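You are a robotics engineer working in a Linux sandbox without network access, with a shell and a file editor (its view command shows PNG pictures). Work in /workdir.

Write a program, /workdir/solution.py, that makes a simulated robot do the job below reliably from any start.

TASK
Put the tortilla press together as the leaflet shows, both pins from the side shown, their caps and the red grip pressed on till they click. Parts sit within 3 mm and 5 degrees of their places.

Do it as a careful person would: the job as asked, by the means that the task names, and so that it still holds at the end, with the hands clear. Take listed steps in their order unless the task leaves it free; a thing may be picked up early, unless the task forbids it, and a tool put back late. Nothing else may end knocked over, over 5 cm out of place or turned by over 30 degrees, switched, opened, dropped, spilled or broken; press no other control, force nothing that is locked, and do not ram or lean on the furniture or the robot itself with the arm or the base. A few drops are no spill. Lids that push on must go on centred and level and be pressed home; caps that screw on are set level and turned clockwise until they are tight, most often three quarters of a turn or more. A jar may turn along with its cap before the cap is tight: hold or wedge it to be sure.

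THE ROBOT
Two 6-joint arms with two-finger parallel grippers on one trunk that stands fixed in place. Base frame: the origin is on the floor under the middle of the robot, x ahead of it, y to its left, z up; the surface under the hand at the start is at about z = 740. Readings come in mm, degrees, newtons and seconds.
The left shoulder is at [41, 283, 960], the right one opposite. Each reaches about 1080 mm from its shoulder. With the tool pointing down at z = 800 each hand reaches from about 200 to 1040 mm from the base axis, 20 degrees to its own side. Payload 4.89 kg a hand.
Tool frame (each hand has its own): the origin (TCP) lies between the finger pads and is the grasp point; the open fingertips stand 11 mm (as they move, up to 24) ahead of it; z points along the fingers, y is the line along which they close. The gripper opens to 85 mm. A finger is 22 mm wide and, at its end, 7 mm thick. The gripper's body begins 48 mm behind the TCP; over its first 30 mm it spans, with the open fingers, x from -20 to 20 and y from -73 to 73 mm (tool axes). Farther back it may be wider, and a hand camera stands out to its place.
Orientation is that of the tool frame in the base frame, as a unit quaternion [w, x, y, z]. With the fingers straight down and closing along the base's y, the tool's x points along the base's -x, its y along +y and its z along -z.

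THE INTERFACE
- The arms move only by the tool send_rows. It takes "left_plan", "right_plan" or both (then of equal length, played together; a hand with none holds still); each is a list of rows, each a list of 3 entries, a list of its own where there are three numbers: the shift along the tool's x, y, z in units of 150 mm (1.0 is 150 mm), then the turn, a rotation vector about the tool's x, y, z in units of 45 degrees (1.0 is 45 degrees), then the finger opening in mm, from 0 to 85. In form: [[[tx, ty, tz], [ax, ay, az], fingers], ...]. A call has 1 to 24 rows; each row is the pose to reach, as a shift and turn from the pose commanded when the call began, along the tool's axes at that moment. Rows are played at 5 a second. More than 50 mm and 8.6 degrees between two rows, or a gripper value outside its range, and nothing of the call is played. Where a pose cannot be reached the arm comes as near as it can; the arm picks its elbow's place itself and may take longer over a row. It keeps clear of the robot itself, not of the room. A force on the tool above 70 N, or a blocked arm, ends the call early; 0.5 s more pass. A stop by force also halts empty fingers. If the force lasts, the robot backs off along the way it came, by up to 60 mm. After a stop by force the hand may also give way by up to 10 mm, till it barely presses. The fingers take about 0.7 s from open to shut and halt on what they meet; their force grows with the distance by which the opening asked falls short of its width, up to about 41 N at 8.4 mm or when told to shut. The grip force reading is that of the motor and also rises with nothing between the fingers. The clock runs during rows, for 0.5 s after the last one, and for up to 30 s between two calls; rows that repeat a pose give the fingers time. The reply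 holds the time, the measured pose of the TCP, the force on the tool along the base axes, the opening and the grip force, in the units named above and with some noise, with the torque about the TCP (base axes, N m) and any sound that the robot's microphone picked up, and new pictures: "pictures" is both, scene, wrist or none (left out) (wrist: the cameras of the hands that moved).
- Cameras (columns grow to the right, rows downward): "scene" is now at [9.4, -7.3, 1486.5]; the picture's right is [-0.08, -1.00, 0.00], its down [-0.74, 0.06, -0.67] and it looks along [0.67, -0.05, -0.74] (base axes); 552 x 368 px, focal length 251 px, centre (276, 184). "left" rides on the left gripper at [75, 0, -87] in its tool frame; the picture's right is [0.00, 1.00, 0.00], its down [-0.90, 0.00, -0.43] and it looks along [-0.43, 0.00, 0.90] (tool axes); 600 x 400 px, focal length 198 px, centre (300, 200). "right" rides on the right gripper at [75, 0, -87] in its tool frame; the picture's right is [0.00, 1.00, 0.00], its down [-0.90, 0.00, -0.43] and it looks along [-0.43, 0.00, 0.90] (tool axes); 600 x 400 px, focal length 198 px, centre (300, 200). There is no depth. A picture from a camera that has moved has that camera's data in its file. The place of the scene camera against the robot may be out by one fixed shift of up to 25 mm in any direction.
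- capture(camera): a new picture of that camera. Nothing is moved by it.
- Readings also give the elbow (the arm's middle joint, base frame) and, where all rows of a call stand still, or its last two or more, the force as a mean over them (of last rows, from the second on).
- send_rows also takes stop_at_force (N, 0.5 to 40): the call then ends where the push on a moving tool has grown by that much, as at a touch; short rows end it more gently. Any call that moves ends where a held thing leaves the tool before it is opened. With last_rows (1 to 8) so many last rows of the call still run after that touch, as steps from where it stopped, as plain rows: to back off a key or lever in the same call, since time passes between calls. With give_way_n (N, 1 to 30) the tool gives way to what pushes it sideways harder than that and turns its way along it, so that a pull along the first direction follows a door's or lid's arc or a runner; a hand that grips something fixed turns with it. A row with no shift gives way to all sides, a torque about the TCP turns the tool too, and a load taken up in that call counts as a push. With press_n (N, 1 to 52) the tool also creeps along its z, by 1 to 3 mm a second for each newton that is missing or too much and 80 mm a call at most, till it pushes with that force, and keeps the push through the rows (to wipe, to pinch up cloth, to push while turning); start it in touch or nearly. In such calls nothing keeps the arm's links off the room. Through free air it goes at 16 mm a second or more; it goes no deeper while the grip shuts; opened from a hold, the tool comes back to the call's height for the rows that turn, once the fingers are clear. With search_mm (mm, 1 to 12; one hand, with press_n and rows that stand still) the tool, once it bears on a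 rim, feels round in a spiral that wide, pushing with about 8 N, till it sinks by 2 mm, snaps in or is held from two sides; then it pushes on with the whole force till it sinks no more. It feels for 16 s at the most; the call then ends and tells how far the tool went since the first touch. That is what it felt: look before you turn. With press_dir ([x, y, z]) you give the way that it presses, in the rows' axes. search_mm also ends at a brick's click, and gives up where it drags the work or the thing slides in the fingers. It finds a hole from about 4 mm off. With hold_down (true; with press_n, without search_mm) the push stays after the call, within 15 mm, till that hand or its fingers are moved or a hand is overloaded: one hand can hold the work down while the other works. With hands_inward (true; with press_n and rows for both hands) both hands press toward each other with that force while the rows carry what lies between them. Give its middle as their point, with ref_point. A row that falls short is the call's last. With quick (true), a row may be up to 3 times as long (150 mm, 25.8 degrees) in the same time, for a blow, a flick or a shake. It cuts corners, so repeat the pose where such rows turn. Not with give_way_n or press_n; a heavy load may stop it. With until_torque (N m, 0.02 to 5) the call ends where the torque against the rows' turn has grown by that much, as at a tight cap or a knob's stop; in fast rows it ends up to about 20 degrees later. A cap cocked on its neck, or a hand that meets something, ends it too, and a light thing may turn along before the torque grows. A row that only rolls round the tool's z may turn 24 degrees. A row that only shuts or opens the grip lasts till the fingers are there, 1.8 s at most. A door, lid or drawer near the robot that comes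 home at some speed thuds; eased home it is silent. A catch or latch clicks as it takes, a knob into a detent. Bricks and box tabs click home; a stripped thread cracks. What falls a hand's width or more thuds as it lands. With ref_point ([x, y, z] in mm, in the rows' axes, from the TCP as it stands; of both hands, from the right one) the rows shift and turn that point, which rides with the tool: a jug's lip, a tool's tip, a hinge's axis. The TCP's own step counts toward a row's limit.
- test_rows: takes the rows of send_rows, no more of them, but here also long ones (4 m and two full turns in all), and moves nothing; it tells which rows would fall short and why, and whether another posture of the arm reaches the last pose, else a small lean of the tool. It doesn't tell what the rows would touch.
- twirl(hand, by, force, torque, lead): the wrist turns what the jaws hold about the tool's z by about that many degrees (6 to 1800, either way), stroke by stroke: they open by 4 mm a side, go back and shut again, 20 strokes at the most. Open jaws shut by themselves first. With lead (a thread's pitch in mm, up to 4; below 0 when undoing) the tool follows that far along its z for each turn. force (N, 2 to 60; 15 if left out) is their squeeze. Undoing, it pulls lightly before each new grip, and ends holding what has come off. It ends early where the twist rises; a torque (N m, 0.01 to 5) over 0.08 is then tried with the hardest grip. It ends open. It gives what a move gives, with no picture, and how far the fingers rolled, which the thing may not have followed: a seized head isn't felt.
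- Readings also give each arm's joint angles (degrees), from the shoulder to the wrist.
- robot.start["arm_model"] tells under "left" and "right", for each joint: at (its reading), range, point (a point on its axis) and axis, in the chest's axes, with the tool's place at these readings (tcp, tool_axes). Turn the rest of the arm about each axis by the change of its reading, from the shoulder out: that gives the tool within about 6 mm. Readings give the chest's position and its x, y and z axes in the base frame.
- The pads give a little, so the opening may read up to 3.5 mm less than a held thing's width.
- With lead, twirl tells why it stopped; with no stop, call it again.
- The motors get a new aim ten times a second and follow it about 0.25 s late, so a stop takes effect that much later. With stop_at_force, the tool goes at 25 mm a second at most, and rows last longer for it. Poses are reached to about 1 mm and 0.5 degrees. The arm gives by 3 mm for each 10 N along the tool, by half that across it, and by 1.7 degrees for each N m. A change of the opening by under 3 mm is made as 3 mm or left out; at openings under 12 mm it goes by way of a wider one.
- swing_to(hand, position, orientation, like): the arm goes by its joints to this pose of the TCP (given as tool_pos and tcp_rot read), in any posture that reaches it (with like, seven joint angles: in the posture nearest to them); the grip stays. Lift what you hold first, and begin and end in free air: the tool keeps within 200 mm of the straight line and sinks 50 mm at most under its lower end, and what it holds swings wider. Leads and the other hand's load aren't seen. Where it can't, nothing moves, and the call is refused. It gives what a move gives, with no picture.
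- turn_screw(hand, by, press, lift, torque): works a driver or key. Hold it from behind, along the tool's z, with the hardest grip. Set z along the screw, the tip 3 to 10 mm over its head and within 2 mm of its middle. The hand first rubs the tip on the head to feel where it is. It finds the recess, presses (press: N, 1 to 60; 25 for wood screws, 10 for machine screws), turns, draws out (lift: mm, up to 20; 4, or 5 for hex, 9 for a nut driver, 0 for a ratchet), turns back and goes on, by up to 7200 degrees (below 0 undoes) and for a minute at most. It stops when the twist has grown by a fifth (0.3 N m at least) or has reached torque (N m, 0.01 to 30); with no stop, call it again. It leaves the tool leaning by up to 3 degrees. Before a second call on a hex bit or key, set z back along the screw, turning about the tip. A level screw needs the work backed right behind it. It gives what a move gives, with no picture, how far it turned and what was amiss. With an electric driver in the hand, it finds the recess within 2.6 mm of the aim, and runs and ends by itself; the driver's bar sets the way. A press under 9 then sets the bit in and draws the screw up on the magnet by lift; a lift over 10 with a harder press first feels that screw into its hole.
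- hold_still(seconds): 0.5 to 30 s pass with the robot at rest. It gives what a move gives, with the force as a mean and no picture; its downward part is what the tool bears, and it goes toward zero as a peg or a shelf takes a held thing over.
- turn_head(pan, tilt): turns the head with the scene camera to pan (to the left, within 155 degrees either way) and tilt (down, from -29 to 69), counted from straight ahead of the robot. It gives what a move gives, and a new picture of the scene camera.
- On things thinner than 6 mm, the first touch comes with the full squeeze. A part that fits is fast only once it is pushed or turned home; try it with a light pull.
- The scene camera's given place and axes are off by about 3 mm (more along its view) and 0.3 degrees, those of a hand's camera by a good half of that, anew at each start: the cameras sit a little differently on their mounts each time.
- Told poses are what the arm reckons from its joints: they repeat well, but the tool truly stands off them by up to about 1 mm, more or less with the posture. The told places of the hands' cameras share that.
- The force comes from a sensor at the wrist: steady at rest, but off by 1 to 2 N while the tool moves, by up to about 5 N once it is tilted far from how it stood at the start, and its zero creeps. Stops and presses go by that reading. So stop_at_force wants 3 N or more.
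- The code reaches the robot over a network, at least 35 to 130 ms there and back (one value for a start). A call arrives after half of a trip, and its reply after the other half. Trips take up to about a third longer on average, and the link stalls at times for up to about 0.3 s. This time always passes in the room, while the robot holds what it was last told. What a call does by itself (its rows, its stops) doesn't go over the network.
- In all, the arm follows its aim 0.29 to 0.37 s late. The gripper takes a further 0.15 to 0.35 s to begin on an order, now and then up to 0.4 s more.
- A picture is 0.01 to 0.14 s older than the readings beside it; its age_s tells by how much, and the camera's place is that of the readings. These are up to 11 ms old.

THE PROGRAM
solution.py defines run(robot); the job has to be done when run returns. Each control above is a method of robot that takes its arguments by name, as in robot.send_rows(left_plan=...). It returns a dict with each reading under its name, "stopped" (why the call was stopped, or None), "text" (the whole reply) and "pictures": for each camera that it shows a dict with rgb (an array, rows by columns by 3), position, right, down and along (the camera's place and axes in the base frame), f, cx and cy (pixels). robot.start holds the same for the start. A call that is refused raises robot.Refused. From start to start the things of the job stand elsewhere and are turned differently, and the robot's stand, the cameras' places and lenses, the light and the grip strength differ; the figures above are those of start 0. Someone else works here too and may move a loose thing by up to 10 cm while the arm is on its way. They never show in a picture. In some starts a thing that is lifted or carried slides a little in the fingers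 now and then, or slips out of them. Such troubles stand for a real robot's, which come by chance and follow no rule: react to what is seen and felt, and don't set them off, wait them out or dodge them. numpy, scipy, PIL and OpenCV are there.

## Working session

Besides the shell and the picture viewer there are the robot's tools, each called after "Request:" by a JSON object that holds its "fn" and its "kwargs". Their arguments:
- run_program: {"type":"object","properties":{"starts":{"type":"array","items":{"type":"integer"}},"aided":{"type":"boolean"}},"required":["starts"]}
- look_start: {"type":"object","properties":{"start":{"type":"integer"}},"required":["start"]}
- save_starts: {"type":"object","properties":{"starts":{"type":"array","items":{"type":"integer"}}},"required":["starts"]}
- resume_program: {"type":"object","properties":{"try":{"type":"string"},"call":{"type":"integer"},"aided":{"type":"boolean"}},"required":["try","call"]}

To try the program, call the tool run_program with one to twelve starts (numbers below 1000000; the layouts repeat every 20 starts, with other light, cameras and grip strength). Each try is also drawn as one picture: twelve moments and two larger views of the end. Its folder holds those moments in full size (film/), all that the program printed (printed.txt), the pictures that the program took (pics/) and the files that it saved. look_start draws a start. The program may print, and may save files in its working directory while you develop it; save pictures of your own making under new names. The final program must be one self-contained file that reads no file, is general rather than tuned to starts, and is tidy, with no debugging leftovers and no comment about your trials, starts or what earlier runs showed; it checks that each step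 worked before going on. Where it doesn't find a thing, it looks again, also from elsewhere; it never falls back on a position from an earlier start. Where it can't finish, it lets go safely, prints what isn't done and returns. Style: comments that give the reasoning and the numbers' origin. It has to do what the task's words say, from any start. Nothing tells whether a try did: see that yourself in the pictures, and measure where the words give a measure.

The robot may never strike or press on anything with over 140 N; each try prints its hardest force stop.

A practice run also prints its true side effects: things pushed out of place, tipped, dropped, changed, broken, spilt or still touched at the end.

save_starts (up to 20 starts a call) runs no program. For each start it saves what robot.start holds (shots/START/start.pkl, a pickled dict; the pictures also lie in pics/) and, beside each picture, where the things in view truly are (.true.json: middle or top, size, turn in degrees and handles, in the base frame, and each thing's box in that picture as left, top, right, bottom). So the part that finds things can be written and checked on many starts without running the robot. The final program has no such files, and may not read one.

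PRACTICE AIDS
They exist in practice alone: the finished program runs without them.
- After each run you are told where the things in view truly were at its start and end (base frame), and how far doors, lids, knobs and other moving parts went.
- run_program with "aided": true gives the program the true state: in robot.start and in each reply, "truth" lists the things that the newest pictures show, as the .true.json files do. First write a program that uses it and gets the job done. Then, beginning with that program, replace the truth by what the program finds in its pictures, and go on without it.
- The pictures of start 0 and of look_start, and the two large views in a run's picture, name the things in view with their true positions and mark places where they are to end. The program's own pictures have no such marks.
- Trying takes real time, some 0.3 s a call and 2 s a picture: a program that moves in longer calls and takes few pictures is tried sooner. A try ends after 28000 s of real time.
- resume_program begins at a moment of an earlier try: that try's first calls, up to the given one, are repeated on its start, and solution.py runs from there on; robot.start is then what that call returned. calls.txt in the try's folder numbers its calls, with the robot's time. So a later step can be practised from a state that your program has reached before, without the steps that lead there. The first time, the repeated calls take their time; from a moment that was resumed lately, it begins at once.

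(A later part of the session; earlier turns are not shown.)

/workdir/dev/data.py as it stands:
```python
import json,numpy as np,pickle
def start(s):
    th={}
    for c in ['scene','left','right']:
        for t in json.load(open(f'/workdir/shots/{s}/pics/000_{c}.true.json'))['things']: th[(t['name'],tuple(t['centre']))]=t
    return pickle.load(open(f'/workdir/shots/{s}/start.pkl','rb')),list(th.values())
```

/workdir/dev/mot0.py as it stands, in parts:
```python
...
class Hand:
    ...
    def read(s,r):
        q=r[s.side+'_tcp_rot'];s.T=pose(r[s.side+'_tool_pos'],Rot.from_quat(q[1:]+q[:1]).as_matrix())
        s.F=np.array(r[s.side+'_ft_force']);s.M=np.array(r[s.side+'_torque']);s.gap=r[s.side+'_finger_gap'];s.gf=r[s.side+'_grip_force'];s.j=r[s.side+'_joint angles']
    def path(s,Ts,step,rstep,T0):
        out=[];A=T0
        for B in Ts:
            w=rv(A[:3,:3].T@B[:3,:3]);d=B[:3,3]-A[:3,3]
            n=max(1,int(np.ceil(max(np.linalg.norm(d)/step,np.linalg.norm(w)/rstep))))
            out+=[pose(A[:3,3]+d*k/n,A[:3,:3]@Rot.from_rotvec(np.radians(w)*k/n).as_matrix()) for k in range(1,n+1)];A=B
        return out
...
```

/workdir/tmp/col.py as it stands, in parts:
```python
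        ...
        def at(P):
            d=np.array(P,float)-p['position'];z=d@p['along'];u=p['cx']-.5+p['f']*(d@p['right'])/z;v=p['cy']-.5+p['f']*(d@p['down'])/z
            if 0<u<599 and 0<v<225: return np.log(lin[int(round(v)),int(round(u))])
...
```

View /workdir/tmp/a.png

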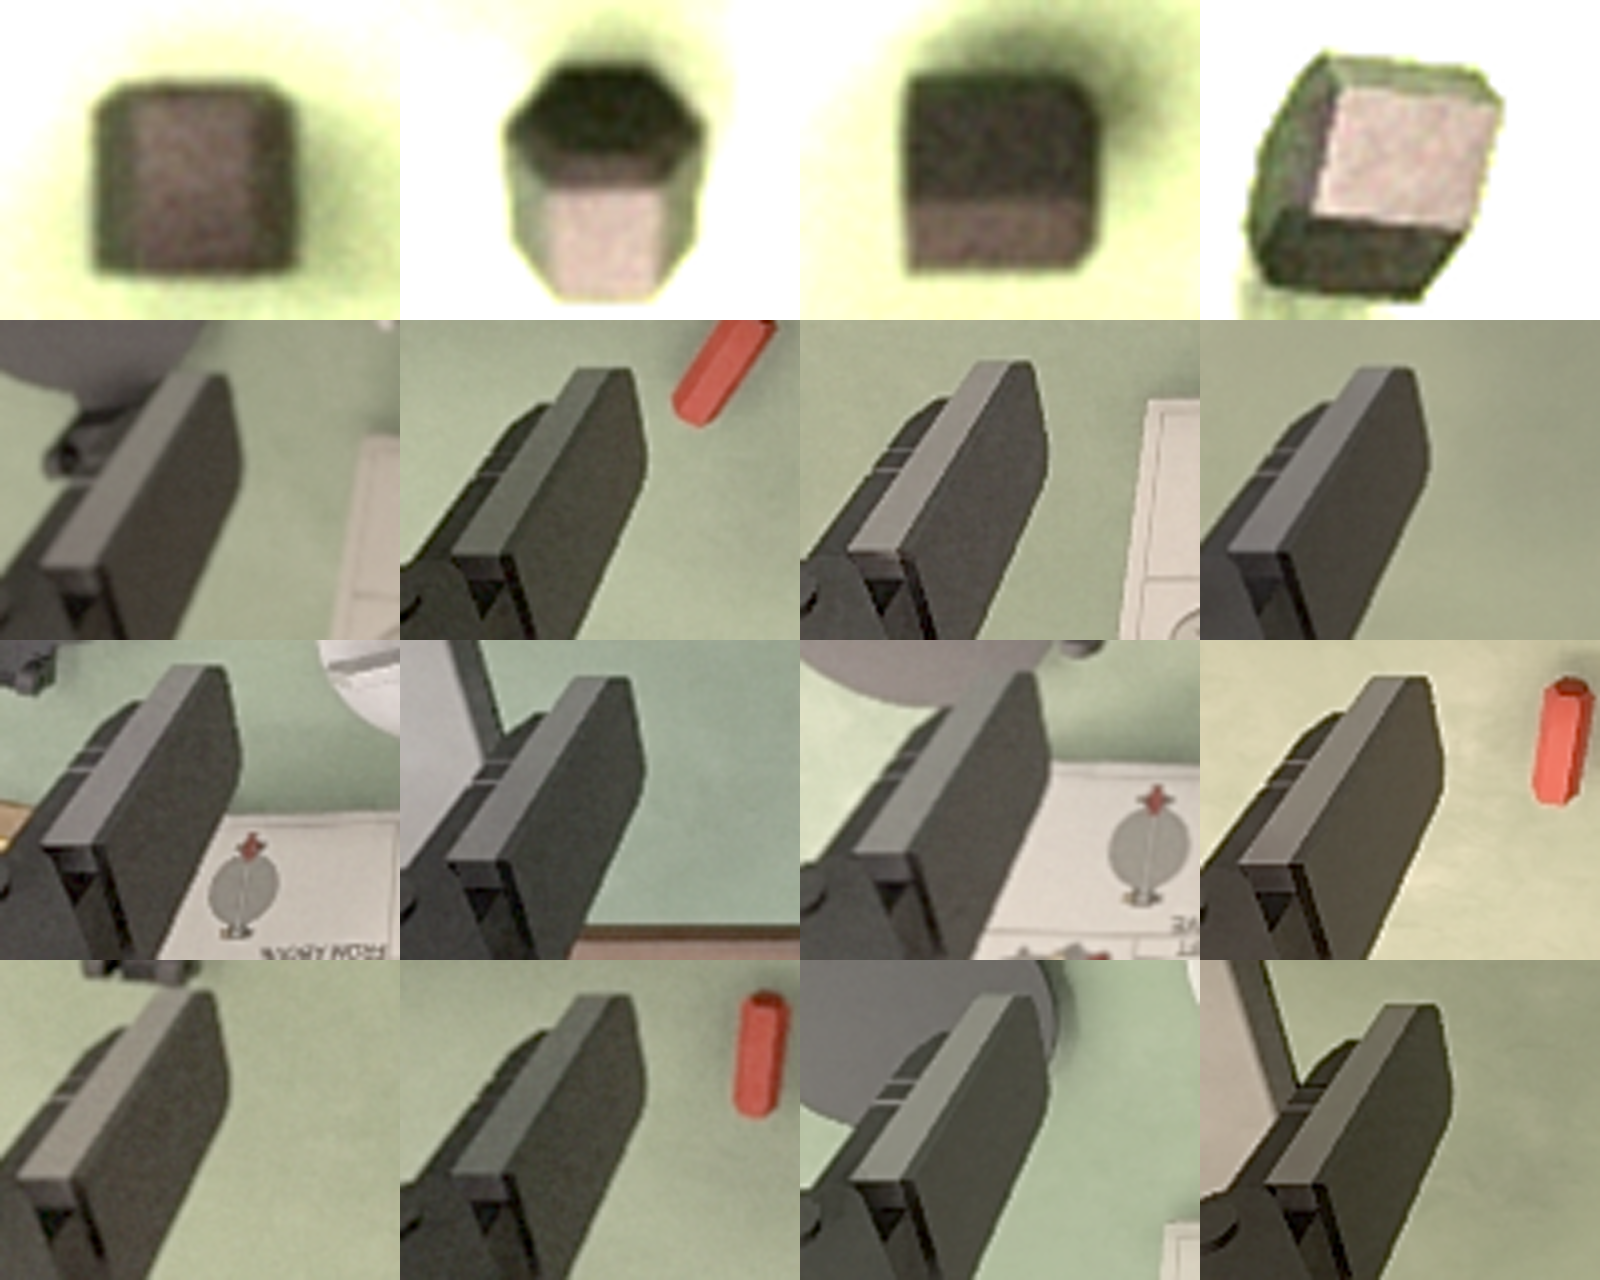

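```bash
cd /workdir; mkdir -p src; cat > src/a_geo.py <<'E'
import itertools

import cv2
import numpy as np
from scipy import ndimage
from scipy.spatial import ConvexHull
from scipy.spatial.transform import Rotation

X, Y, Z = np.eye(3)
inv, norm = np.linalg.inv, np.linalg.norm


# ------------------------------------------------------------------ poses
# A pose is a 4 x 4 matrix. Lengths are in mm, angles in degrees, forces in N.

def pose(shift=(0, 0, 0), turn=(0, 0, 0)):
    """The pose with this shift and this rotation vector."""
    T = np.eye(4)
    T[:3, :3] = Rotation.from_rotvec(turn, degrees=True).as_matrix()
    T[:3, 3] = shift
    return T


def twist(T):
    """The shift and the rotation vector of a pose, as six numbers."""
    return np.r_[T[:3, 3], Rotation.from_matrix(T[:3, :3]).as_rotvec(degrees=True)]


def carry(T, points):
    """Points given in the frame T, in the frame that T is given in."""
    return np.asarray(points, float) @ T[:3, :3].T + T[:3, 3]


def raised(T, by):
    return pose(by * Z) @ T


def heading(T):
    """The compass direction of a frame's x axis."""
    return np.degrees(np.arctan2(T[1, 0], T[0, 0]))


def wrap(angle):
    return (angle + 180) % 360 - 180


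def upright(position, camera_side=180):
    """A tool with its fingers down; its camera stands out in this compass direction."""
    return pose(position, camera_side * Z) @ pose(turn=180 * X)


def ramp(value, zero, one):
    return np.clip((value - zero) / (one - zero), 0, 1)


E
cat > src/b_shapes.py <<'E'
# ------------------------------------------------------------------ shapes
# Sizes were measured on close pictures of the parts and with the fingers.

def box(x0, x1, y0, y1, z0, z1):
    return np.array(list(itertools.product((x0, x1), (y0, y1), (z0, z1))), float)


def turned(axis, *rings, at=(0, 0, 0), sides=24):
    """The corners of a round (or six-sided) piece, from its (place along the axis, radius)."""
    a = np.linspace(0, 2 * np.pi, sides, endpoint=False)[:, None]
    circle = np.cos(a) * np.roll(axis, 1) + np.sin(a) * np.roll(axis, 2)
    return np.vstack([place * axis + radius * circle for place, radius in rings]) + at


def lug(x0, x1, y, z):
    """One cheek of a fork: a post with a round top about the pin's hole."""
    return np.vstack([turned(X, (x0, 11), (x1, 11), at=(0, y, z)), box(x0, x1, y - 11, y + 11, 20, z)])


class Shape:
    """A thing of one colour, made of convex pieces that are given by their corners."""

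    def __init__(self, colour, *pieces):
        self.colour, self.pieces = colour, pieces
        self.faces = [np.unique(ConvexHull(p).equations.round(6), axis=0) for p in pieces]

    def hit(self, eye, rays):
        """At which multiple of each ray from the eye it meets the shape (inf: nowhere)."""
        first = np.full(len(rays), np.inf)
        for faces in self.faces:
            slope = rays @ faces[:, :3].T + 1e-12
            t = -(faces[:, :3] @ eye + faces[:, 3]) / slope
            enter, leave = np.where(slope < 0, t, 0).max(1), np.where(slope > 0, t, np.inf).min(1)
            first = np.where(enter < leave, np.minimum(first, enter), first)
        return first


# The base's frame lies on the table under the disc's middle, with y toward the tall fork.
# The leaflet has both pins go in from its +x side.
LOW, TALL = np.array([0, -99, 33.]), np.array([0, 101, 57.])    # the forks' holes
BASE = Shape("black", turned(Z, (18, 83), (23, 83), sides=64), box(-22, 22, -114, 116, 18, 23),
             *[lug(x, x + 10, *hole[1:]) for x in (-22, 12) for hole in (LOW, TALL)],
             box(-12, 12, -114, -110, 20, 32), box(-12, 12, 111, 116, 20, 56), box(-12, 12, 89, 112, 20, 47))
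# The plate's frame lies under its disc's middle, with the eye toward -y.
PLATE = Shape("grey", turned(Z, (0, 83), (3.5, 83), sides=64),
              np.array([[x, y, z] for x in (-6, 6) for y, z in
                        ((-92, 3), (-92, 14), (-20, 27), (60, 27), (82, 10), (82, 3))]),
              turned(X, (-11, 10), (11, 10), at=(0, -99, 10)))
# The lever's frame lies in its eye, with the bar and the spigot toward -y.
LEVER = Shape("grey", turned(X, (-11, 10), (11, 10)), box(-8, 8, -165, 0, -7, 7), turned(Y, (-215, 6), (-165, 6)))
# Pin, cap and grip lie along x, with the head or the closed end toward +x. The pin's frame lies
# under its head, the others' in their middle.
PIN = Shape("brass", turned(X, (0, 9.24), (15, 9.24), (17, 7.5), sides=6), turned(X, (-55, 1.5), (-53, 3), (0, 3)))
CAP = Shape("black", turned(X, (-8.5, 9.24), (6.5, 9.24), (8.5, 7.3), sides=6))
GRIP = Shape("red", turned(X, (-35, 13.3), (32, 13.3), (35, 10), sides=6))


def fingertip(gap):
    """How far the fingertips stand ahead of the TCP: 11 mm open, 24 mm shut, on the links' arc."""
    return np.sqrt(57 ** 2 - (gap / 2 - 6) ** 2) - 33


def pads(gap):
    tip = fingertip(gap)
    return [box(-11, 11, s * gap / 2, s * (gap / 2 + 7), tip - 37, tip) for s in (-1, 1)]


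def linkage(gap):
    """Generous bounds on the gripper behind its pads, with the camera: they hide what lies behind."""
    tip, g = fingertip(gap), gap / 2
    return [np.vstack([box(-11, 11, s * (g + 3), s * (g + 13), tip - 9, tip - 8),
                       box(-15, 15, s * (g + 1), s * (g + 24), tip - 50, tip - 35)]) for s in (-1, 1)] + [
        np.vstack([box(-20, 20, s * (g - 1), s * (g + 27), tip - 50, tip - 42),
                   box(-20, 20, s * 5, s * 73, -80, -60)]) for s in (-1, 1)] + [
        np.vstack([box(-21, 21, -40, 40, -50, -48), box(-40, 40, -45, 45, -250, -85)]),
        box(40, 105, -30, 30, -135, -100)]


E
cat > src/c_vision.py <<'E'
# ------------------------------------------------------------------ seeing

class Body:
    """A shape at a pose. A fit may move it by about `play` (shifts and turns in its own axes)."""

    def __init__(self, shape, T, play=None):
        self.shape, self.T, self.play = shape, T, play
        self.match = 0      # the share of its outline that the last fit found in the pictures


class View:
    """A picture from the camera pose T, with the bodies (grippers) that stood in it.

    Light and colour cast differ, so colours are judged against the table's in the same picture:
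    by the log ratios red/green and blue/green, which shadows leave alone, and by log brightness.
    The limits lie between the values measured on the table (0, 0, 0), on bare metal (0.3, 0.45, 0.3),
    wood (0.75, -0.4, 0.1), brass (0.8, -1.2, 0.1), the grip (2.7, 0.1, -1.3) and black (0.3, 0.5, -2.4).
    """

    def __init__(self, picture, T, hiders=(), play=None):
        self.T, self.hiders, self.play = T, list(hiders), play
        self.f, self.centre = picture["f"], np.array([picture["cx"], picture["cy"]]) - 0.5
        self.size = np.array(picture["rgb"].shape[1::-1])
        light = (picture["rgb"].astype("f4") / 255) ** 2.2 + 0.002
        red, green, blue = np.log(light).transpose(2, 0, 1)
        greenness = 2 * green - red - blue
        lit = green > np.percentile(green, 35)
        table = lit & (green - red > np.percentile((green - red)[lit], 75) - 0.1) & (greenness > 0.3)
        self.light = light / np.median(light[table] if table.any() else light[lit], 0)
        red, green, blue = np.log(self.light).transpose(2, 0, 1)
        a, b, level = red - green, blue - green, (red + green + blue) / 3
        self.colours = {
            "black": ramp(level, -0.6, -2.2) * ramp(a, 1.6, 1.0),
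            "grey": ramp(b, 0.05, 0.35) * ramp(level, -1.9, -1.0) * ramp(a, 1.2, 0.8),
            "brass": ramp(b, -0.45, -1.1) * ramp(a, 2.2, 1.7),
            "red": ramp(a, 1.2, 2.2),
            "table": ramp(np.hypot(a, b), 0.4, 0.2) * ramp(level, -1.9, -1.3)}

    def pixels(self, points):
        """Where points given in the camera's axes show."""
        return self.centre + self.f * points[..., :2] / np.maximum(points[..., 2:], 1e-3)

    def depth(self, body, pixels):
        """The depth at which each pixel meets a body."""
        T = inv(body.T) @ self.T
        rays = np.c_[(pixels - self.centre) / self.f, np.ones(len(pixels))]
        return body.shape.hit(T[:3, 3], rays @ T[:3, :3].T)

    def outline(self, body, others):
        """Points (in the body's axes) on the part of its outline that must show, and their outward normals."""
        T, points, normals = inv(self.T) @ body.T, [np.zeros((0, 3))], [np.zeros((0, 2))]
        for piece in body.shape.pieces:
            corners = carry(T, piece)
            if corners[:, 2].min() < 15:
                continue
            ring = ConvexHull(self.pixels(corners)).vertices
            ring = np.r_[ring, ring[0]]
            sides = np.diff(self.pixels(corners[ring]), axis=0)
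            ends = np.r_[0, np.cumsum(norm(sides, axis=1))]
            s = np.arange(0.7, ends[-1], max(1.5, ends[-1] / 400))
            side = sides[np.searchsorted(ends, s) - 1]
            points.append(np.stack([np.interp(s, ends, c) for c in piece[ring].T], 1))
            normals.append(side[:, ::-1] * (1, -1) / norm(side, axis=1)[:, None])
        points, normals = np.vstack(points), np.vstack(normals)
        seen = carry(T, points)
        pixels = self.pixels(seen)
        shows = ((pixels > 4) & (pixels < self.size - 5)).all(1)
        # An edge is lost behind a nearer thing, and in front of one of its own colour.
        for other in [*others, *self.hiders]:
            limit = np.inf if other.shape.colour == body.shape.colour else seen[shows, 2]
            lost = self.depth(other, (pixels + 2 * normals)[shows]) < limit
            if other is not body:
                lost |= self.depth(other, (pixels - 1.5 * normals)[shows]) < seen[shows, 2] - 3
            shows[shows] = ~lost
        return points[shows], normals[shows]

    def edges(self, colour, pixels, normals, reach):
        """How far out along each normal this colour ends (within `reach` pixels), and how clearly (0 to 1)."""
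        steps = np.arange(-reach - 2, reach + 2.1, 0.5)
        lines = pixels[:, None] + steps[:, None] * normals[:, None]
        share = sample(self.colours[colour], lines)
        fall = (share[:, :-8] + share[:, 2:-6] - share[:, 6:-2] - share[:, 8:]) / 2
        best = (fall * np.exp(-(steps[4:-4] / reach) ** 2 / 2)).argmax(1)
        offset, clear = steps[4 + best], fall[np.arange(len(best)), best]
        # Blur mixes light, so the true edge lies half way between the light inside and outside. That
        # is judged along the direction in colour space that shading of either side disturbs least.
        near = np.linspace(-2.5, 2.5, 21)
        light = sample(self.light, pixels[:, None] + (offset[:, None] + near)[..., None] * normals[:, None])
        inner, outer = light[:, :3].mean(1), light[:, -3:].mean(1)
        spread = sum(c[:, :, None] * c[:, None] + 0.01 * (c ** 2).sum(1)[:, None, None] * np.eye(3)
                     for c in (inner, outer)) + 1e-6 * np.eye(3)
        way = np.linalg.solve(spread, (inner - outer)[..., None])
        inside = ((light - outer[:, None]) @ way)[..., 0] / ((inner - outer)[:, None] @ way + 1e-9)[..., 0]
        return offset + 0.25 * (ramp(inside, 0.3, 0.7).sum(1) - len(near) / 2), clear


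def sample(image, pixels):
    return cv2.remap(image, pixels.astype("f4"), None, cv2.INTER_LINEAR)


def fit(bodies, views, reach=8):
    """Move the bodies and views that have play till the outlines lie on the pictures' edges.

    Gauss-Newton steps with a shrinking search along the outline; edges that disagree lose their weight.
    """
    free = [thing for thing in [*bodies, *views] if thing.play is not None]
    slot = {id(thing): slice(6 * i, 6 * i + 6) for i, thing in enumerate(free)}
    expected, shift = [thing.T for thing in free], np.zeros(6 * len(free))
    stiffness = 1 / (np.concatenate([thing.play for thing in free]) + 1e-3) ** 2
    for reach in (reach, reach, 0.6 * reach, 3, 2, 2):
        rows, misses, weights, owners = [np.zeros((0, len(shift)))], [[]], [[]], [[]]
        for view, (number, body) in itertools.product(views, enumerate(bodies)):
            points, normals = view.outline(body, bodies)
            if len(points) == 0:
                continue
            T = inv(view.T) @ body.T
            seen = carry(T, points)
            miss, clear = view.edges(body.shape.colour, view.pixels(seen), normals, reach)
            # Pixels along the normal for each mm that the point moves in the camera's axes.
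            slope = view.f / seen[:, 2:] * np.c_[normals, -(normals * seen[:, :2]).sum(1) / seen[:, 2]]
            row = np.zeros((len(points), len(shift)))
            for thing, lever, pull in ((body, points, slope @ T[:3, :3]), (view, seen, -slope)):
                if thing.play is not None:
                    row[:, slot[id(thing)]] = np.c_[pull, np.radians(np.cross(lever, pull))]
            rows.append(row), misses.append(miss), weights.append(ramp(clear, 0.12, 0.4))
            owners.append(np.full(len(points), number))
        rows, misses, weights, owners = (np.concatenate(c) for c in (rows, misses, weights, owners))
        step = np.zeros(len(shift))
        for scale in (reach, reach / 2, reach / 4, reach / 4):
            w = weights / (1 + ((misses - rows @ step) / scale) ** 2) ** 2
            step = np.linalg.solve((rows.T * w) @ rows + np.diag(stiffness), rows.T @ (w * misses) - stiffness * shift)
        shift += step
        for thing, T, change in zip(free, expected, shift.reshape(-1, 6)):
            thing.T = T @ pose(change[:3], change[3:])
    found = weights / (1 + ((misses - rows @ step) / 0.7) ** 4)
    for number, body in enumerate(bodies):
        body.match = found[owners == number].sum() / max((owners == number).sum(), 12)


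E
cat > dev/vt.py <<'E'
import sys,pickle,json,glob
sys.path.insert(0,'/workdir/dev')
from data import start
for f in('a_geo','b_shapes','c_vision'): exec(compile(open(f'/workdir/src/{f}.py').read(),f,'exec'))
np.set_printoptions(precision=2,suppress=True,linewidth=170)
def told(p):
    T=np.eye(4);T[:3,:3]=Rotation.from_matrix(np.stack([p['right'],p['down'],p['along']],1)).as_matrix();T[:3,3]=p['position'];return T
def toolpose(r,side):
    q=r[side+'_tcp_rot'];T=pose(r[side+'_tool_pos']);T[:3,:3]=Rotation.from_quat(q[1:]+q[:1]).as_matrix();return T
def draw(view,bodies,crop=None,sc=4,size=None,gam=.5,chan=None):
    im=(np.clip(view.light*[.16,.17,.09]*1.5,0,1)**(gam*.8)*255).astype('u1') if chan is None else np.dstack([(view.colours[chan]*255).astype('u1')]*3)
    pts=[]
    for b in bodies:
        P,N=view.outline(b,bodies)
        if len(P)==0: continue
        uv=view.pixels(carry(inv(view.T)@b.T,P));o,c=view.edges(b.shape.colour,uv,N,2);pts.append((uv,N,o,c))
    if crop is None:
        A=np.vstack([p[0] for p in pts]) if pts else np.array([[0,0],[600,400]]);c=(A.max(0)+A.min(0))/2;h=(A.max(0)-A.min(0)).max()/2+8;crop=(c[0]-h,c[1]-h,c[0]+h,c[1]+h)
    if size: sc=size/(crop[2]-crop[0])
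    M=np.array([[sc,0,-crop[0]*sc],[0,sc,-crop[1]*sc]],'f4')
    im=cv2.warpAffine(im,M,(int(round((crop[2]-crop[0])*sc)),int(round((crop[3]-crop[1])*sc))),flags=cv2.INTER_CUBIC)
    for uv,N,o,c in pts:
        for q,oo,cc in zip((uv-crop[:2])*sc,o,c):
            cv2.circle(im,(int(q[0]*8),int(q[1]*8)),9,(0,255,255) if abs(oo)<.7 and cc>.25 else (255,0,255) if cc>.25 else (255,0,0),-1,cv2.LINE_AA,3)
    return im
def sheet(T,out,cols=4):
    T=list(T)
    while len(T)%cols:T.append(T[0]*0)
    cv2.imwrite(out,np.vstack([np.hstack(T[i:i+cols]) for i in range(0,len(T),cols)])[...,::-1])
E
cat > tmp/t1.py <<'E'
exec(open('dev/vt.py').read())
import time
T=[];M=[]
for s in range(20):
    st,th=start(s)
    for c in('left','right'):
        p=st['pictures'][c];tool=toolpose(st,c);m=inv(tool)@told(p)
        nom=pose([75,0,-87])@pose(turn=-25.5*Y)@pose(turn=90*Z)
        v=View(p,m,[Body(Shape('black',*linkage(85)),np.eye(4))],play=[3,3,3,.15,.15,.15])
        b=Body(Shape('black',*pads(85)),np.eye(4))
        t=time.time();fit([b],[v],8)
        M.append(np.r_[twist(inv(nom)@m),twist(inv(nom)@v.T),b.match])
        print(s,c[0],M[-1],round(time.time()-t,2))
        if s<4:T.append(draw(v,[b],(170,220,430,340),sc=3))
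print(np.mean(M,0),np.std(M,0))
sheet(T,'tmp/a.png',2)
E
python tmp/t1.py
```

```text
0 l [-0.3  -0.8   0.28  0.06  0.05  0.04 -0.36 -1.02  1.91  0.06  0.06  0.05  0.62] 0.02
0 r [-0.9   1.81 -1.02  0.05  0.03  0.05  0.18 -0.88 -0.44  0.06  0.02  0.01  0.7 ] 0.02
1 l [ 0.   -0.12  0.77 -0.05 -0.09  0.01 -0.52  0.19  1.71 -0.06 -0.07  0.06  0.66] 0.02
1 r [ 0.8  -0.12 -1.61  0.04 -0.06 -0.04  3.39 -1.06 -1.65  0.04 -0.04 -0.05  0.68] 0.01
2 l [-0.1  -0.75  0.64 -0.05  0.09  0.06 -0.58  0.76 -1.02 -0.06  0.08  0.06  0.63] 0.01
2 r [ 0.3   1.69 -0.75  0.04  0.06  0.08 -1.14 -0.57  0.59  0.05  0.08  0.16  0.67] 0.01
3 l [-0.15 -0.57  0.5   0.03 -0.02  0.09 -0.99 -1.02 -0.4   0.03 -0.03  0.08  0.38] 0.01
3 r [-0.    1.82 -0.79  0.03  0.03  0.08  1.4   0.59  1.63  0.05  0.03  0.04  0.68] 0.01
4 l [ 0.4  -0.04  0.31 -0.1  -0.06 -0.02 -2.1   1.3  -0.92 -0.11 -0.07 -0.    0.52] 0.01
4 r [ 0.5  -0.48 -1.78 -0.11 -0.1   0.02 -1.8  -0.51  1.25 -0.1  -0.1   0.04  0.68] 0.01
5 l [ 0.   -0.71  0.49  0.06  0.01 -0.01  0.77  2.34  0.34  0.04  0.01 -0.03  0.67] 0.01
5 r [-1.1   0.47 -1.22 -0.01  0.05 -0.04  0.13  0.8   0.12 -0.01  0.07 -0.01  0.68] 0.01
6 l [ 0.1  -0.62  0.43  0.01 -0.03  0.06  0.39 -0.77  1.04  0.02 -0.03  0.05  0.67] 0.01
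6 r [-1.5   0.7  -1.    0.03 -0.02  0.02  1.93 -0.02 -1.39  0.03  0.01  0.02  0.69] 0.01
7 l [ 0.35 -0.26  0.54  0.14  0.03  0.06 -0.7   1.88  0.19  0.13  0.04  0.08  0.67] 0.01
7 r [-0.7   0.25 -1.21  0.11  0.08 -0.03 -0.52  1.34  2.33  0.1   0.08 -0.03  0.61] 0.01
8 l [ 0.3  -0.49  0.32  0.06  0.06 -0.01  0.4  -0.19 -2.89  0.05  0.05 -0.03  0.63] 0.01
8 r [-1.1   0.37 -1.43  0.04  0.11 -0.01 -0.29 -0.84  0.3   0.05  0.1  -0.04  0.69] 0.01
9 l [ 0.23 -0.67  0.24  0.1  -0.06 -0.07  1.89 -0.03  1.13  0.1  -0.02 -0.03  0.66] 0.01
9 r [-1.2   0.6  -1.26  0.08 -0.05 -0.13 -0.83  1.83  1.17  0.08 -0.02 -0.06  0.73] 0.01
10 l [ 0.15 -0.49  0.16 -0.05 -0.03  0.08  2.91 -0.94 -1.02 -0.06 -0.    0.08  0.56] 0.01
10 r [-1.5   0.29 -1.3  -0.02 -0.01  0.02  1.24  0.37  0.77 -0.02  0.01  0.03  0.7 ] 0.02
11 l [-0.1   0.1   0.71  0.01 -0.04 -0.01  1.83 -0.56 -2.33  0.   -0.02 -0.    0.65] 0.01
11 r [ 1.55  0.82 -1.49  0.02 -0.03  0.01 -2.45 -0.88 -3.35  0.02 -0.05  0.04  0.65] 0.01
12 l [ 0.23 -0.35  0.27  0.08  0.06  0.01  1.19  2.2   3.27  0.07  0.05 -0.03  0.67] 0.01
12 r [-0.75  0.56 -1.17  0.11  0.01  0.    0.28  1.1  -0.86  0.1   0.   -0.04  0.68] 0.01
13 l [-0.1  -0.36  0.05  0.05 -0.03 -0.07 -1.05  0.34 -1.98  0.05 -0.01 -0.02  0.65] 0.01
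13 r [-0.12 -0.25 -1.39  0.09 -0.07  0.02 -1.53  0.1   0.44  0.09 -0.09 -0.03  0.7 ] 0.01
14 l [-0.1  -0.48  0.55  0.08  0.   -0.07  0.31  0.25 -2.24  0.07  0.02 -0.04  0.61] 0.01
14 r [-0.17  1.95 -1.07 -0.   -0.02 -0.03  0.39  0.17 -0.29  0.01  0.01  0.03  0.68] 0.01
15 l [ 0.6  -0.58  0.28 -0.02  0.06 -0.04  0.43 -1.03 -1.73 -0.02  0.1   0.05  0.66] 0.01
15 r [-1.   -0.39 -1.74 -0.    0.08 -0.02 -1.27  1.21 -2.03 -0.01  0.07 -0.04  0.68] 0.01
16 l [ 0.1  -0.08  0.4   0.08 -0.05  0.03 -0.3   1.09  0.38  0.07 -0.04  0.06  0.62] 0.01
16 r [ 1.15  0.11 -1.22  0.12 -0.06  0.03  0.41 -0.78 -3.1   0.12 -0.06  0.01  0.7 ] 0.01
17 l [ 0.45 -0.4   0.14  0.11 -0.04  0.06 -0.16  0.77  0.67  0.11 -0.07 -0.    0.64] 0.01
17 r [-0.45 -0.21 -1.43  0.08 -0.02  0.05  0.49 -0.02  2.69  0.08 -0.03  0.01  0.63] 0.01
18 l [-0.3   0.15  0.96  0.12  0.01 -0.04  2.16 -1.04 -2.38  0.12  0.04 -0.02  0.62] 0.01
18 r [ 1.4   0.11 -1.39  0.06  0.    0.09 -0.47  0.95 -1.87  0.06 -0.01  0.07  0.68] 0.01
19 l [ 0.3  -0.21  0.62 -0.01  0.01 -0.12 -0.57  0.21 -1.64 -0.02  0.01 -0.12  0.66] 0.01
19 r [ 0.73 -0.21 -1.59 -0.02 -0.06 -0.13 -0.17  1.69 -1.13 -0.03 -0.05 -0.08  0.68] 0.01
[-0.05  0.05 -0.43  0.04 -0.    0.    0.11  0.23 -0.32  0.03  0.    0.01  0.65] [0.71 0.72 0.9  0.06 0.05 0.06 1.28 0.99 1.65 0.06 0.05 0.05 0.06]
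```

View /workdir/tmp/a.png

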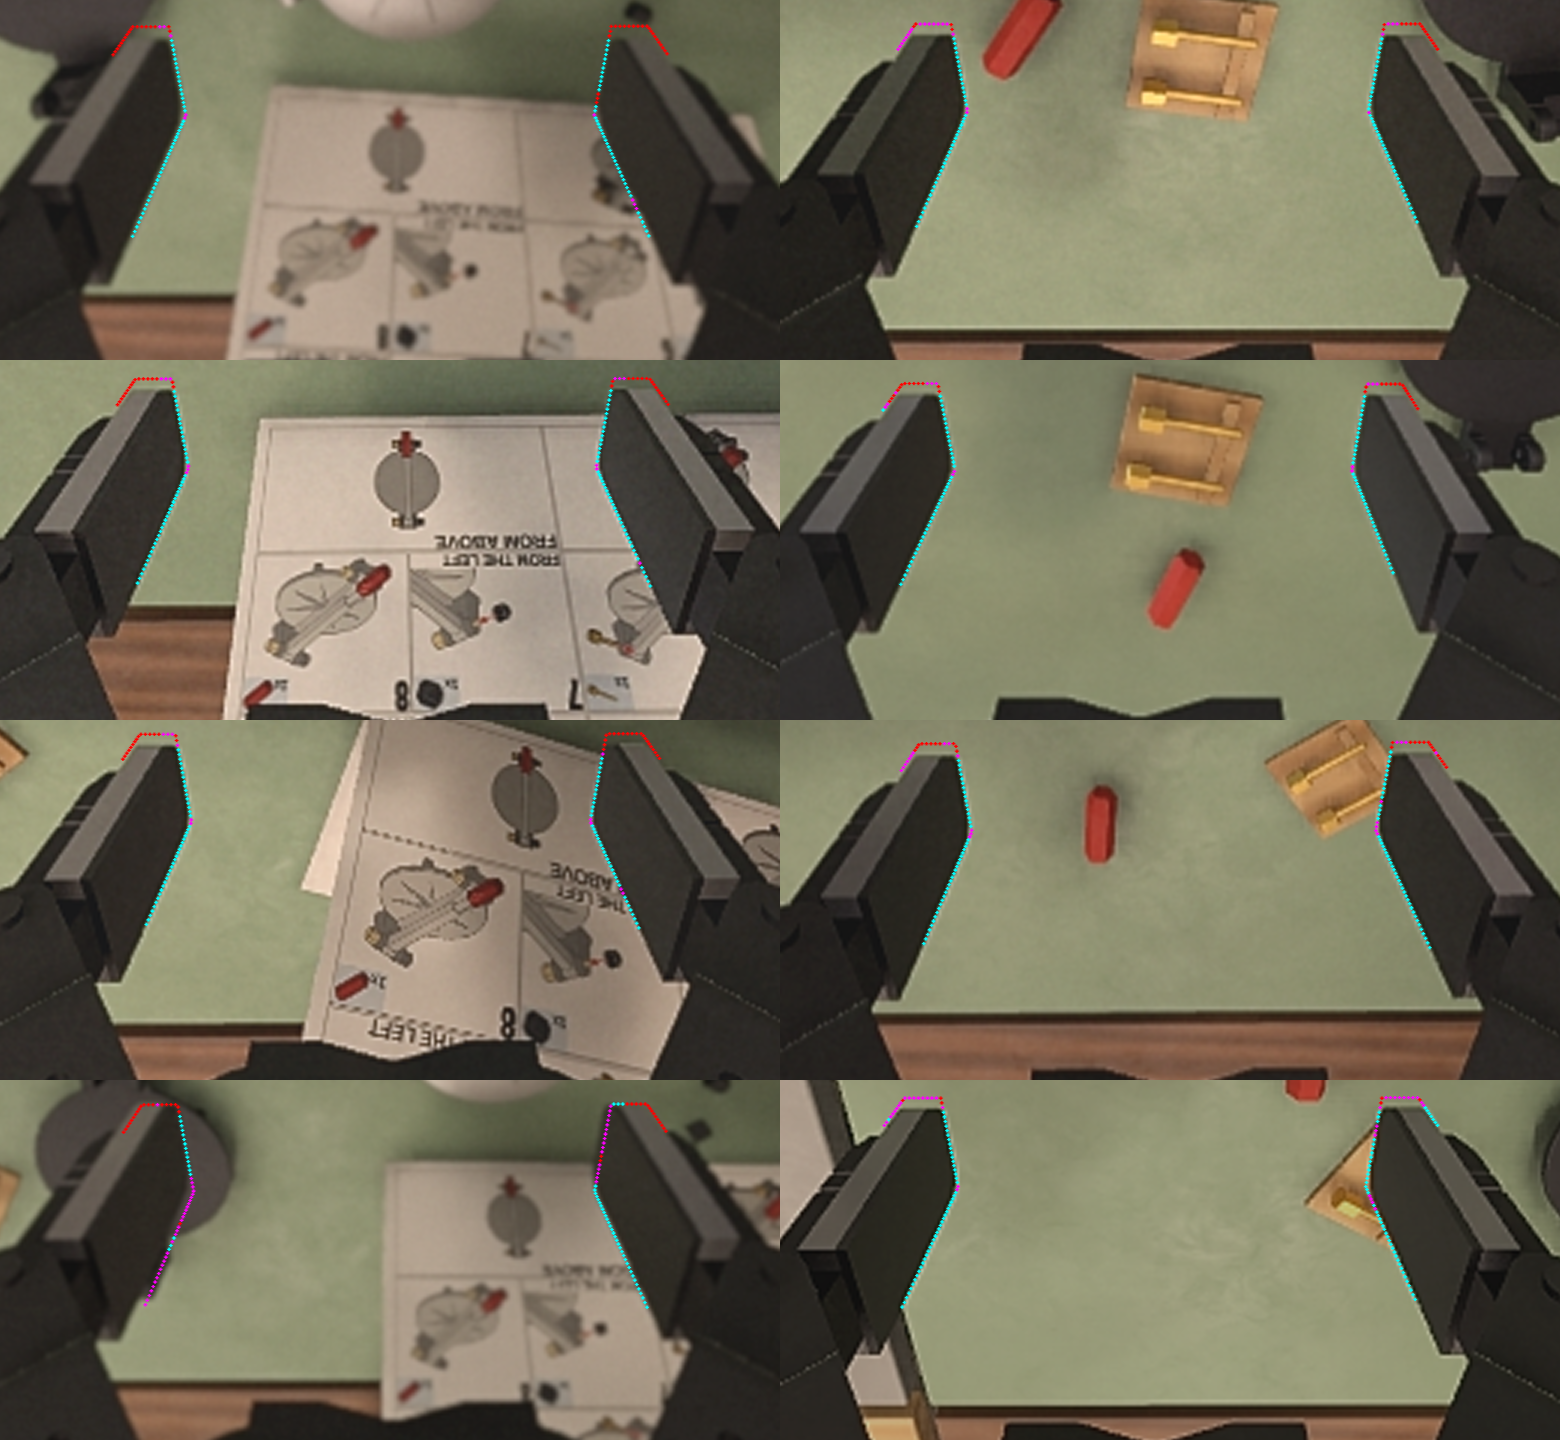

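```bash
cd /workdir; python - <<'E'
import re
s=open('src/c_vision.py').read()
s=s.replace('''            "table": ramp(np.hypot(a, b), 0.4, 0.2) * ramp(level, -1.9, -1.3)}''','''            "any": 1 - ramp(np.hypot(a, b), 0.4, 0.15) * ramp(level, -1.9, -1.1)}''')
open('src/c_vision.py','w').write(s)
E
cat > tmp/t1.py <<'E'
exec(open('dev/vt.py').read())
D=[(start(s)[0],c) for s in range(20) for c in('left','right')]
nom=pose([75,0,-87])@pose(turn=-25.5*Y)@pose(turn=90*Z)
for xn,tip,xf,th in((8,10.8,-11,7),(8.5,10.8,-11,7),(9,10.8,-11,7),(8.5,10.8,-11,7.5),(8.5,10.8,-11,6.5)):
  M=[];T=[]
  for st,c in D:
        p=st['pictures'][c];tool=toolpose(st,c);m=inv(tool)@told(p)
        v=View(p,m,[Body(Shape('any',*linkage(85)),np.eye(4))],play=[3,3,3,.15,.15,.15])
        b=Body(Shape('any',*[box(xf,xn,s*42.5,s*(42.5+th),tip-37,tip) for s in(1,-1)]),np.eye(4))
        fit([b],[v],8)
        M.append(np.r_[twist(inv(nom)@v.T),b.match])
        if c=='right' and len(T)<4:T.append(draw(v,[b],(170,220,430,320),sc=3))
  M=np.array(M);k=M[:,-1]>.8
  print(xn,tip,th,k.sum(),M[k].mean(0),M[k].std(0),M[1])
sheet(T,'tmp/a.png',2)
E
python tmp/t1.py
cat > tmp/t2.py <<'E'
exec(open('dev/vt.py').read())
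st=start(0)[0];MOUNT={}
for c in('left','right'):
    p=st['pictures'][c];m=inv(toolpose(st,c))@told(p)
    v=View(p,m,[Body(Shape('black',*linkage(85)),np.eye(4))],play=[3,3,3,.15,.15,.15])
    b=Body(Shape('black',*[box(-11,8.5,s*42.5,s*49.5,10.8-37,10.8) for s in(1,-1)]),np.eye(4));fit([b],[v],8);MOUNT[c]=v.T
nom=pose([75,0,-87])@pose(turn=-25.5*Y)@pose(turn=90*Z)
def load(f,play=None,gap=None):
    r=pickle.load(open(f'/workdir/runs/{f}.pkl','rb'));(c,p),=r['pictures'].items()
    tool=p['tool'] if 'tool' in p else pose([-.9,.85,-1.75] if c=='right' else [.4,.2,.7])@told(p)@inv(nom)
    g=p.get('gap',85)
    return View(p,tool@MOUNT[c],[Body(Shape('black',*pads(g),*linkage(g)),tool)],play)
if __name__=='__main__':
  T=[]
  b=Body(BASE,pose([722,-45,740],-83*Z),[5,5,1,.2,.2,3]);V=[load(f'004_start0/b{i}',[.5,.5,.5,.1,.1,.1]) for i in range(12)]
  fit([b],V);print(twist(b.T),b.match)
  T+=[draw(V[i],[b],size=500) for i in (0,2,4,5,7,9)]
  sheet(T,'tmp/b.png',3)
E
python tmp/t2.py
```

```text
8 10.8 7 13 [-0.2   0.33 -1.06  0.03 -0.02 -0.02  0.89] [1.5  1.03 1.42 0.06 0.06 0.04 0.02] [ 0.17 -0.72 -0.51  0.05  0.02  0.    0.9 ]
8.5 10.8 7 15 [-0.22  0.07 -0.55  0.04 -0.01 -0.01  0.89] [1.43 1.   1.65 0.05 0.06 0.05 0.04] [ 0.17 -0.91 -0.37  0.06  0.02 -0.01  0.9 ]
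9 10.8 7 14 [-0.27 -0.11 -0.57  0.05 -0.01  0.    0.87] [1.47 1.05 1.44 0.06 0.06 0.05 0.03] [ 0.2  -1.09 -0.15  0.07  0.02  0.04  0.88]
8.5 10.8 7.5 15 [-0.22  0.08 -0.54  0.04 -0.01 -0.01  0.9 ] [1.43 1.   1.65 0.05 0.06 0.05 0.04] [ 0.16 -0.92 -0.35  0.06  0.02 -0.01  0.92]
8.5 10.8 6.5 13 [-0.21  0.14 -0.92  0.04 -0.02 -0.02  0.89] [1.5  1.05 1.41 0.06 0.06 0.04 0.02] [ 0.16 -0.92 -0.35  0.06  0.02 -0.01  0.9 ]
[721.69 -45.27 739.36  -0.11  -0.02 -82.73] 0.7179181136686944
```

View /workdir/tmp/b.png

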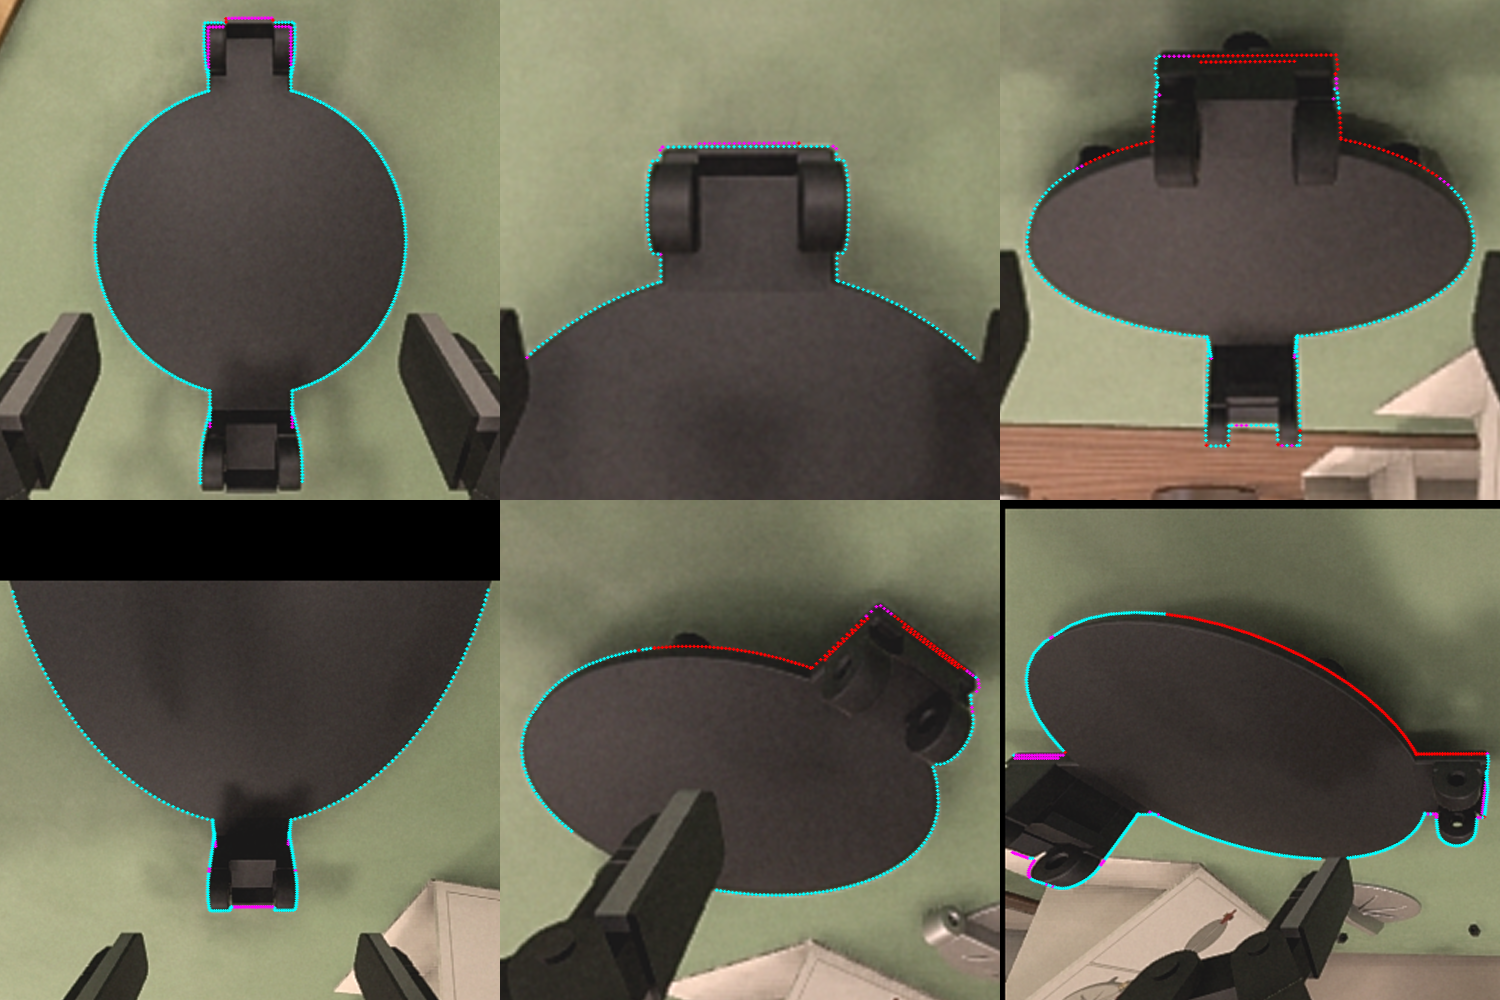

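```bash
cd /workdir; python - <<'E'
s=open('src/c_vision.py').read()
s=s.replace('''            lost = self.depth(other, (pixels + 2 * normals)[shows]) < limit
            if other is not body:
                lost |= self.depth(other, (pixels - 1.5 * normals)[shows]) < seen[shows, 2] - 3
            shows[shows] = ~lost''','''            beside = pixels + (0.2 if other is body else -1.5) * normals
            shows[shows] = ((self.depth(other, (pixels + 2 * normals)[shows]) >= limit)
                            & (self.depth(other, beside[shows]) >= (limit if other is body else seen[shows, 2] - 3)))''')
open('src/c_vision.py','w').write(s)
s=open('src/b_shapes.py').read()
s=s.replace("box(-12, 12, -114, -110, 20, 32), box(-12, 12, 111, 116, 20, 56)","box(-12, 12, -113, -110, 20, 31), box(-12, 12, 111, 115, 20, 55)")
open('src/b_shapes.py','w').write(s)
E
cat > tmp/t3.py <<'E'
__name__='x';exec(open('tmp/t2.py').read())
T=[];pl=[.4,.4,.4,.1,.1,.1];P=[5,5,1,.3,.3,5]
b=Body(PLATE,pose([719,227,740],17*Z),P);V=[load(f'004_start0/t{i}',pl) for i in range(4)]
fit([b],V);print(twist(b.T),b.match);T+=[draw(v,[b],size=500) for v in V[:3]]
b=Body(LEVER,pose([615,-219,762],-19*Z),P);V=[load(f'004_start0/l{i}',pl) for i in range(5)]+[load('011_start0/v0',pl),load('011_start0/v1',pl)]
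fit([b],V);print(twist(b.T),b.match);T+=[draw(v,[b],size=500) for v in V[1:]]
sheet(T,'tmp/a.png',3);T=[]
bs=[Body(PIN,pose([785,-274.8,755],-99*Z),P),Body(PIN,pose([835,-281.8,755],-99*Z),P)];V=[load(f'004_start0/p{i}',pl) for i in range(4)]
fit(bs,V);print([(twist(b.T),b.match) for b in bs]);T+=[draw(v,bs,size=400) for v in V]
b=Body(CAP,pose([548,320,748],114*Z),P);V=[load(f'004_start0/c{i}',pl) for i in range(3)]
fit([b],V);print(twist(b.T),b.match);T+=[draw(v,[b],size=400) for v in V]
b=Body(CAP,pose([548,320,748],294*Z),P);V=[load(f'004_start0/c{i}',pl) for i in range(3)]
fit([b],V);print(twist(b.T),b.match);T+=[draw(V[0],[b],size=400)]
b=Body(GRIP,pose([785,-377,751.5],147*Z),P);V=[load(f'004_start0/g{i}',pl) for i in range(3)]
fit([b],V);print(twist(b.T),b.match);T+=[draw(v,[b],size=400) for v in V]
b=Body(GRIP,pose([785,-377,751.5],327*Z),P);V=[load(f'004_start0/g{i}',pl) for i in range(3)]
fit([b],V);print(twist(b.T),b.match);T+=[draw(V[0],[b],size=400)]
sheet(T,'tmp/b.png',4)
E
python tmp/t3.py
```

```text
[720.6  227.38 739.15   0.45   0.58  16.59] 0.8712883863072256
[ 615.54 -219.    759.72   -0.12    0.11  -19.35] 0.4699035186477805
[(array([ 785.68, -275.07,  754.85,    0.04,    0.02,  -98.88]), np.float64(0.831691215806459)), (array([ 834.78, -282.93,  754.95,    0.06,    0.03,  -98.77]), np.float64(0.8336777637375311))]
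[548.22 319.86 747.82  -0.     0.   113.86] 0.8482735750218726
[548.26 319.47 748.38  -0.02  -0.02 -66.49] 0.7535677834123584
[ 785.44 -377.52  751.37    0.05   -0.12  146.49] 0.9045821675148421
[ 786.43 -378.24  751.69    0.05   -0.08  -33.53] 0.7677308004188739
```

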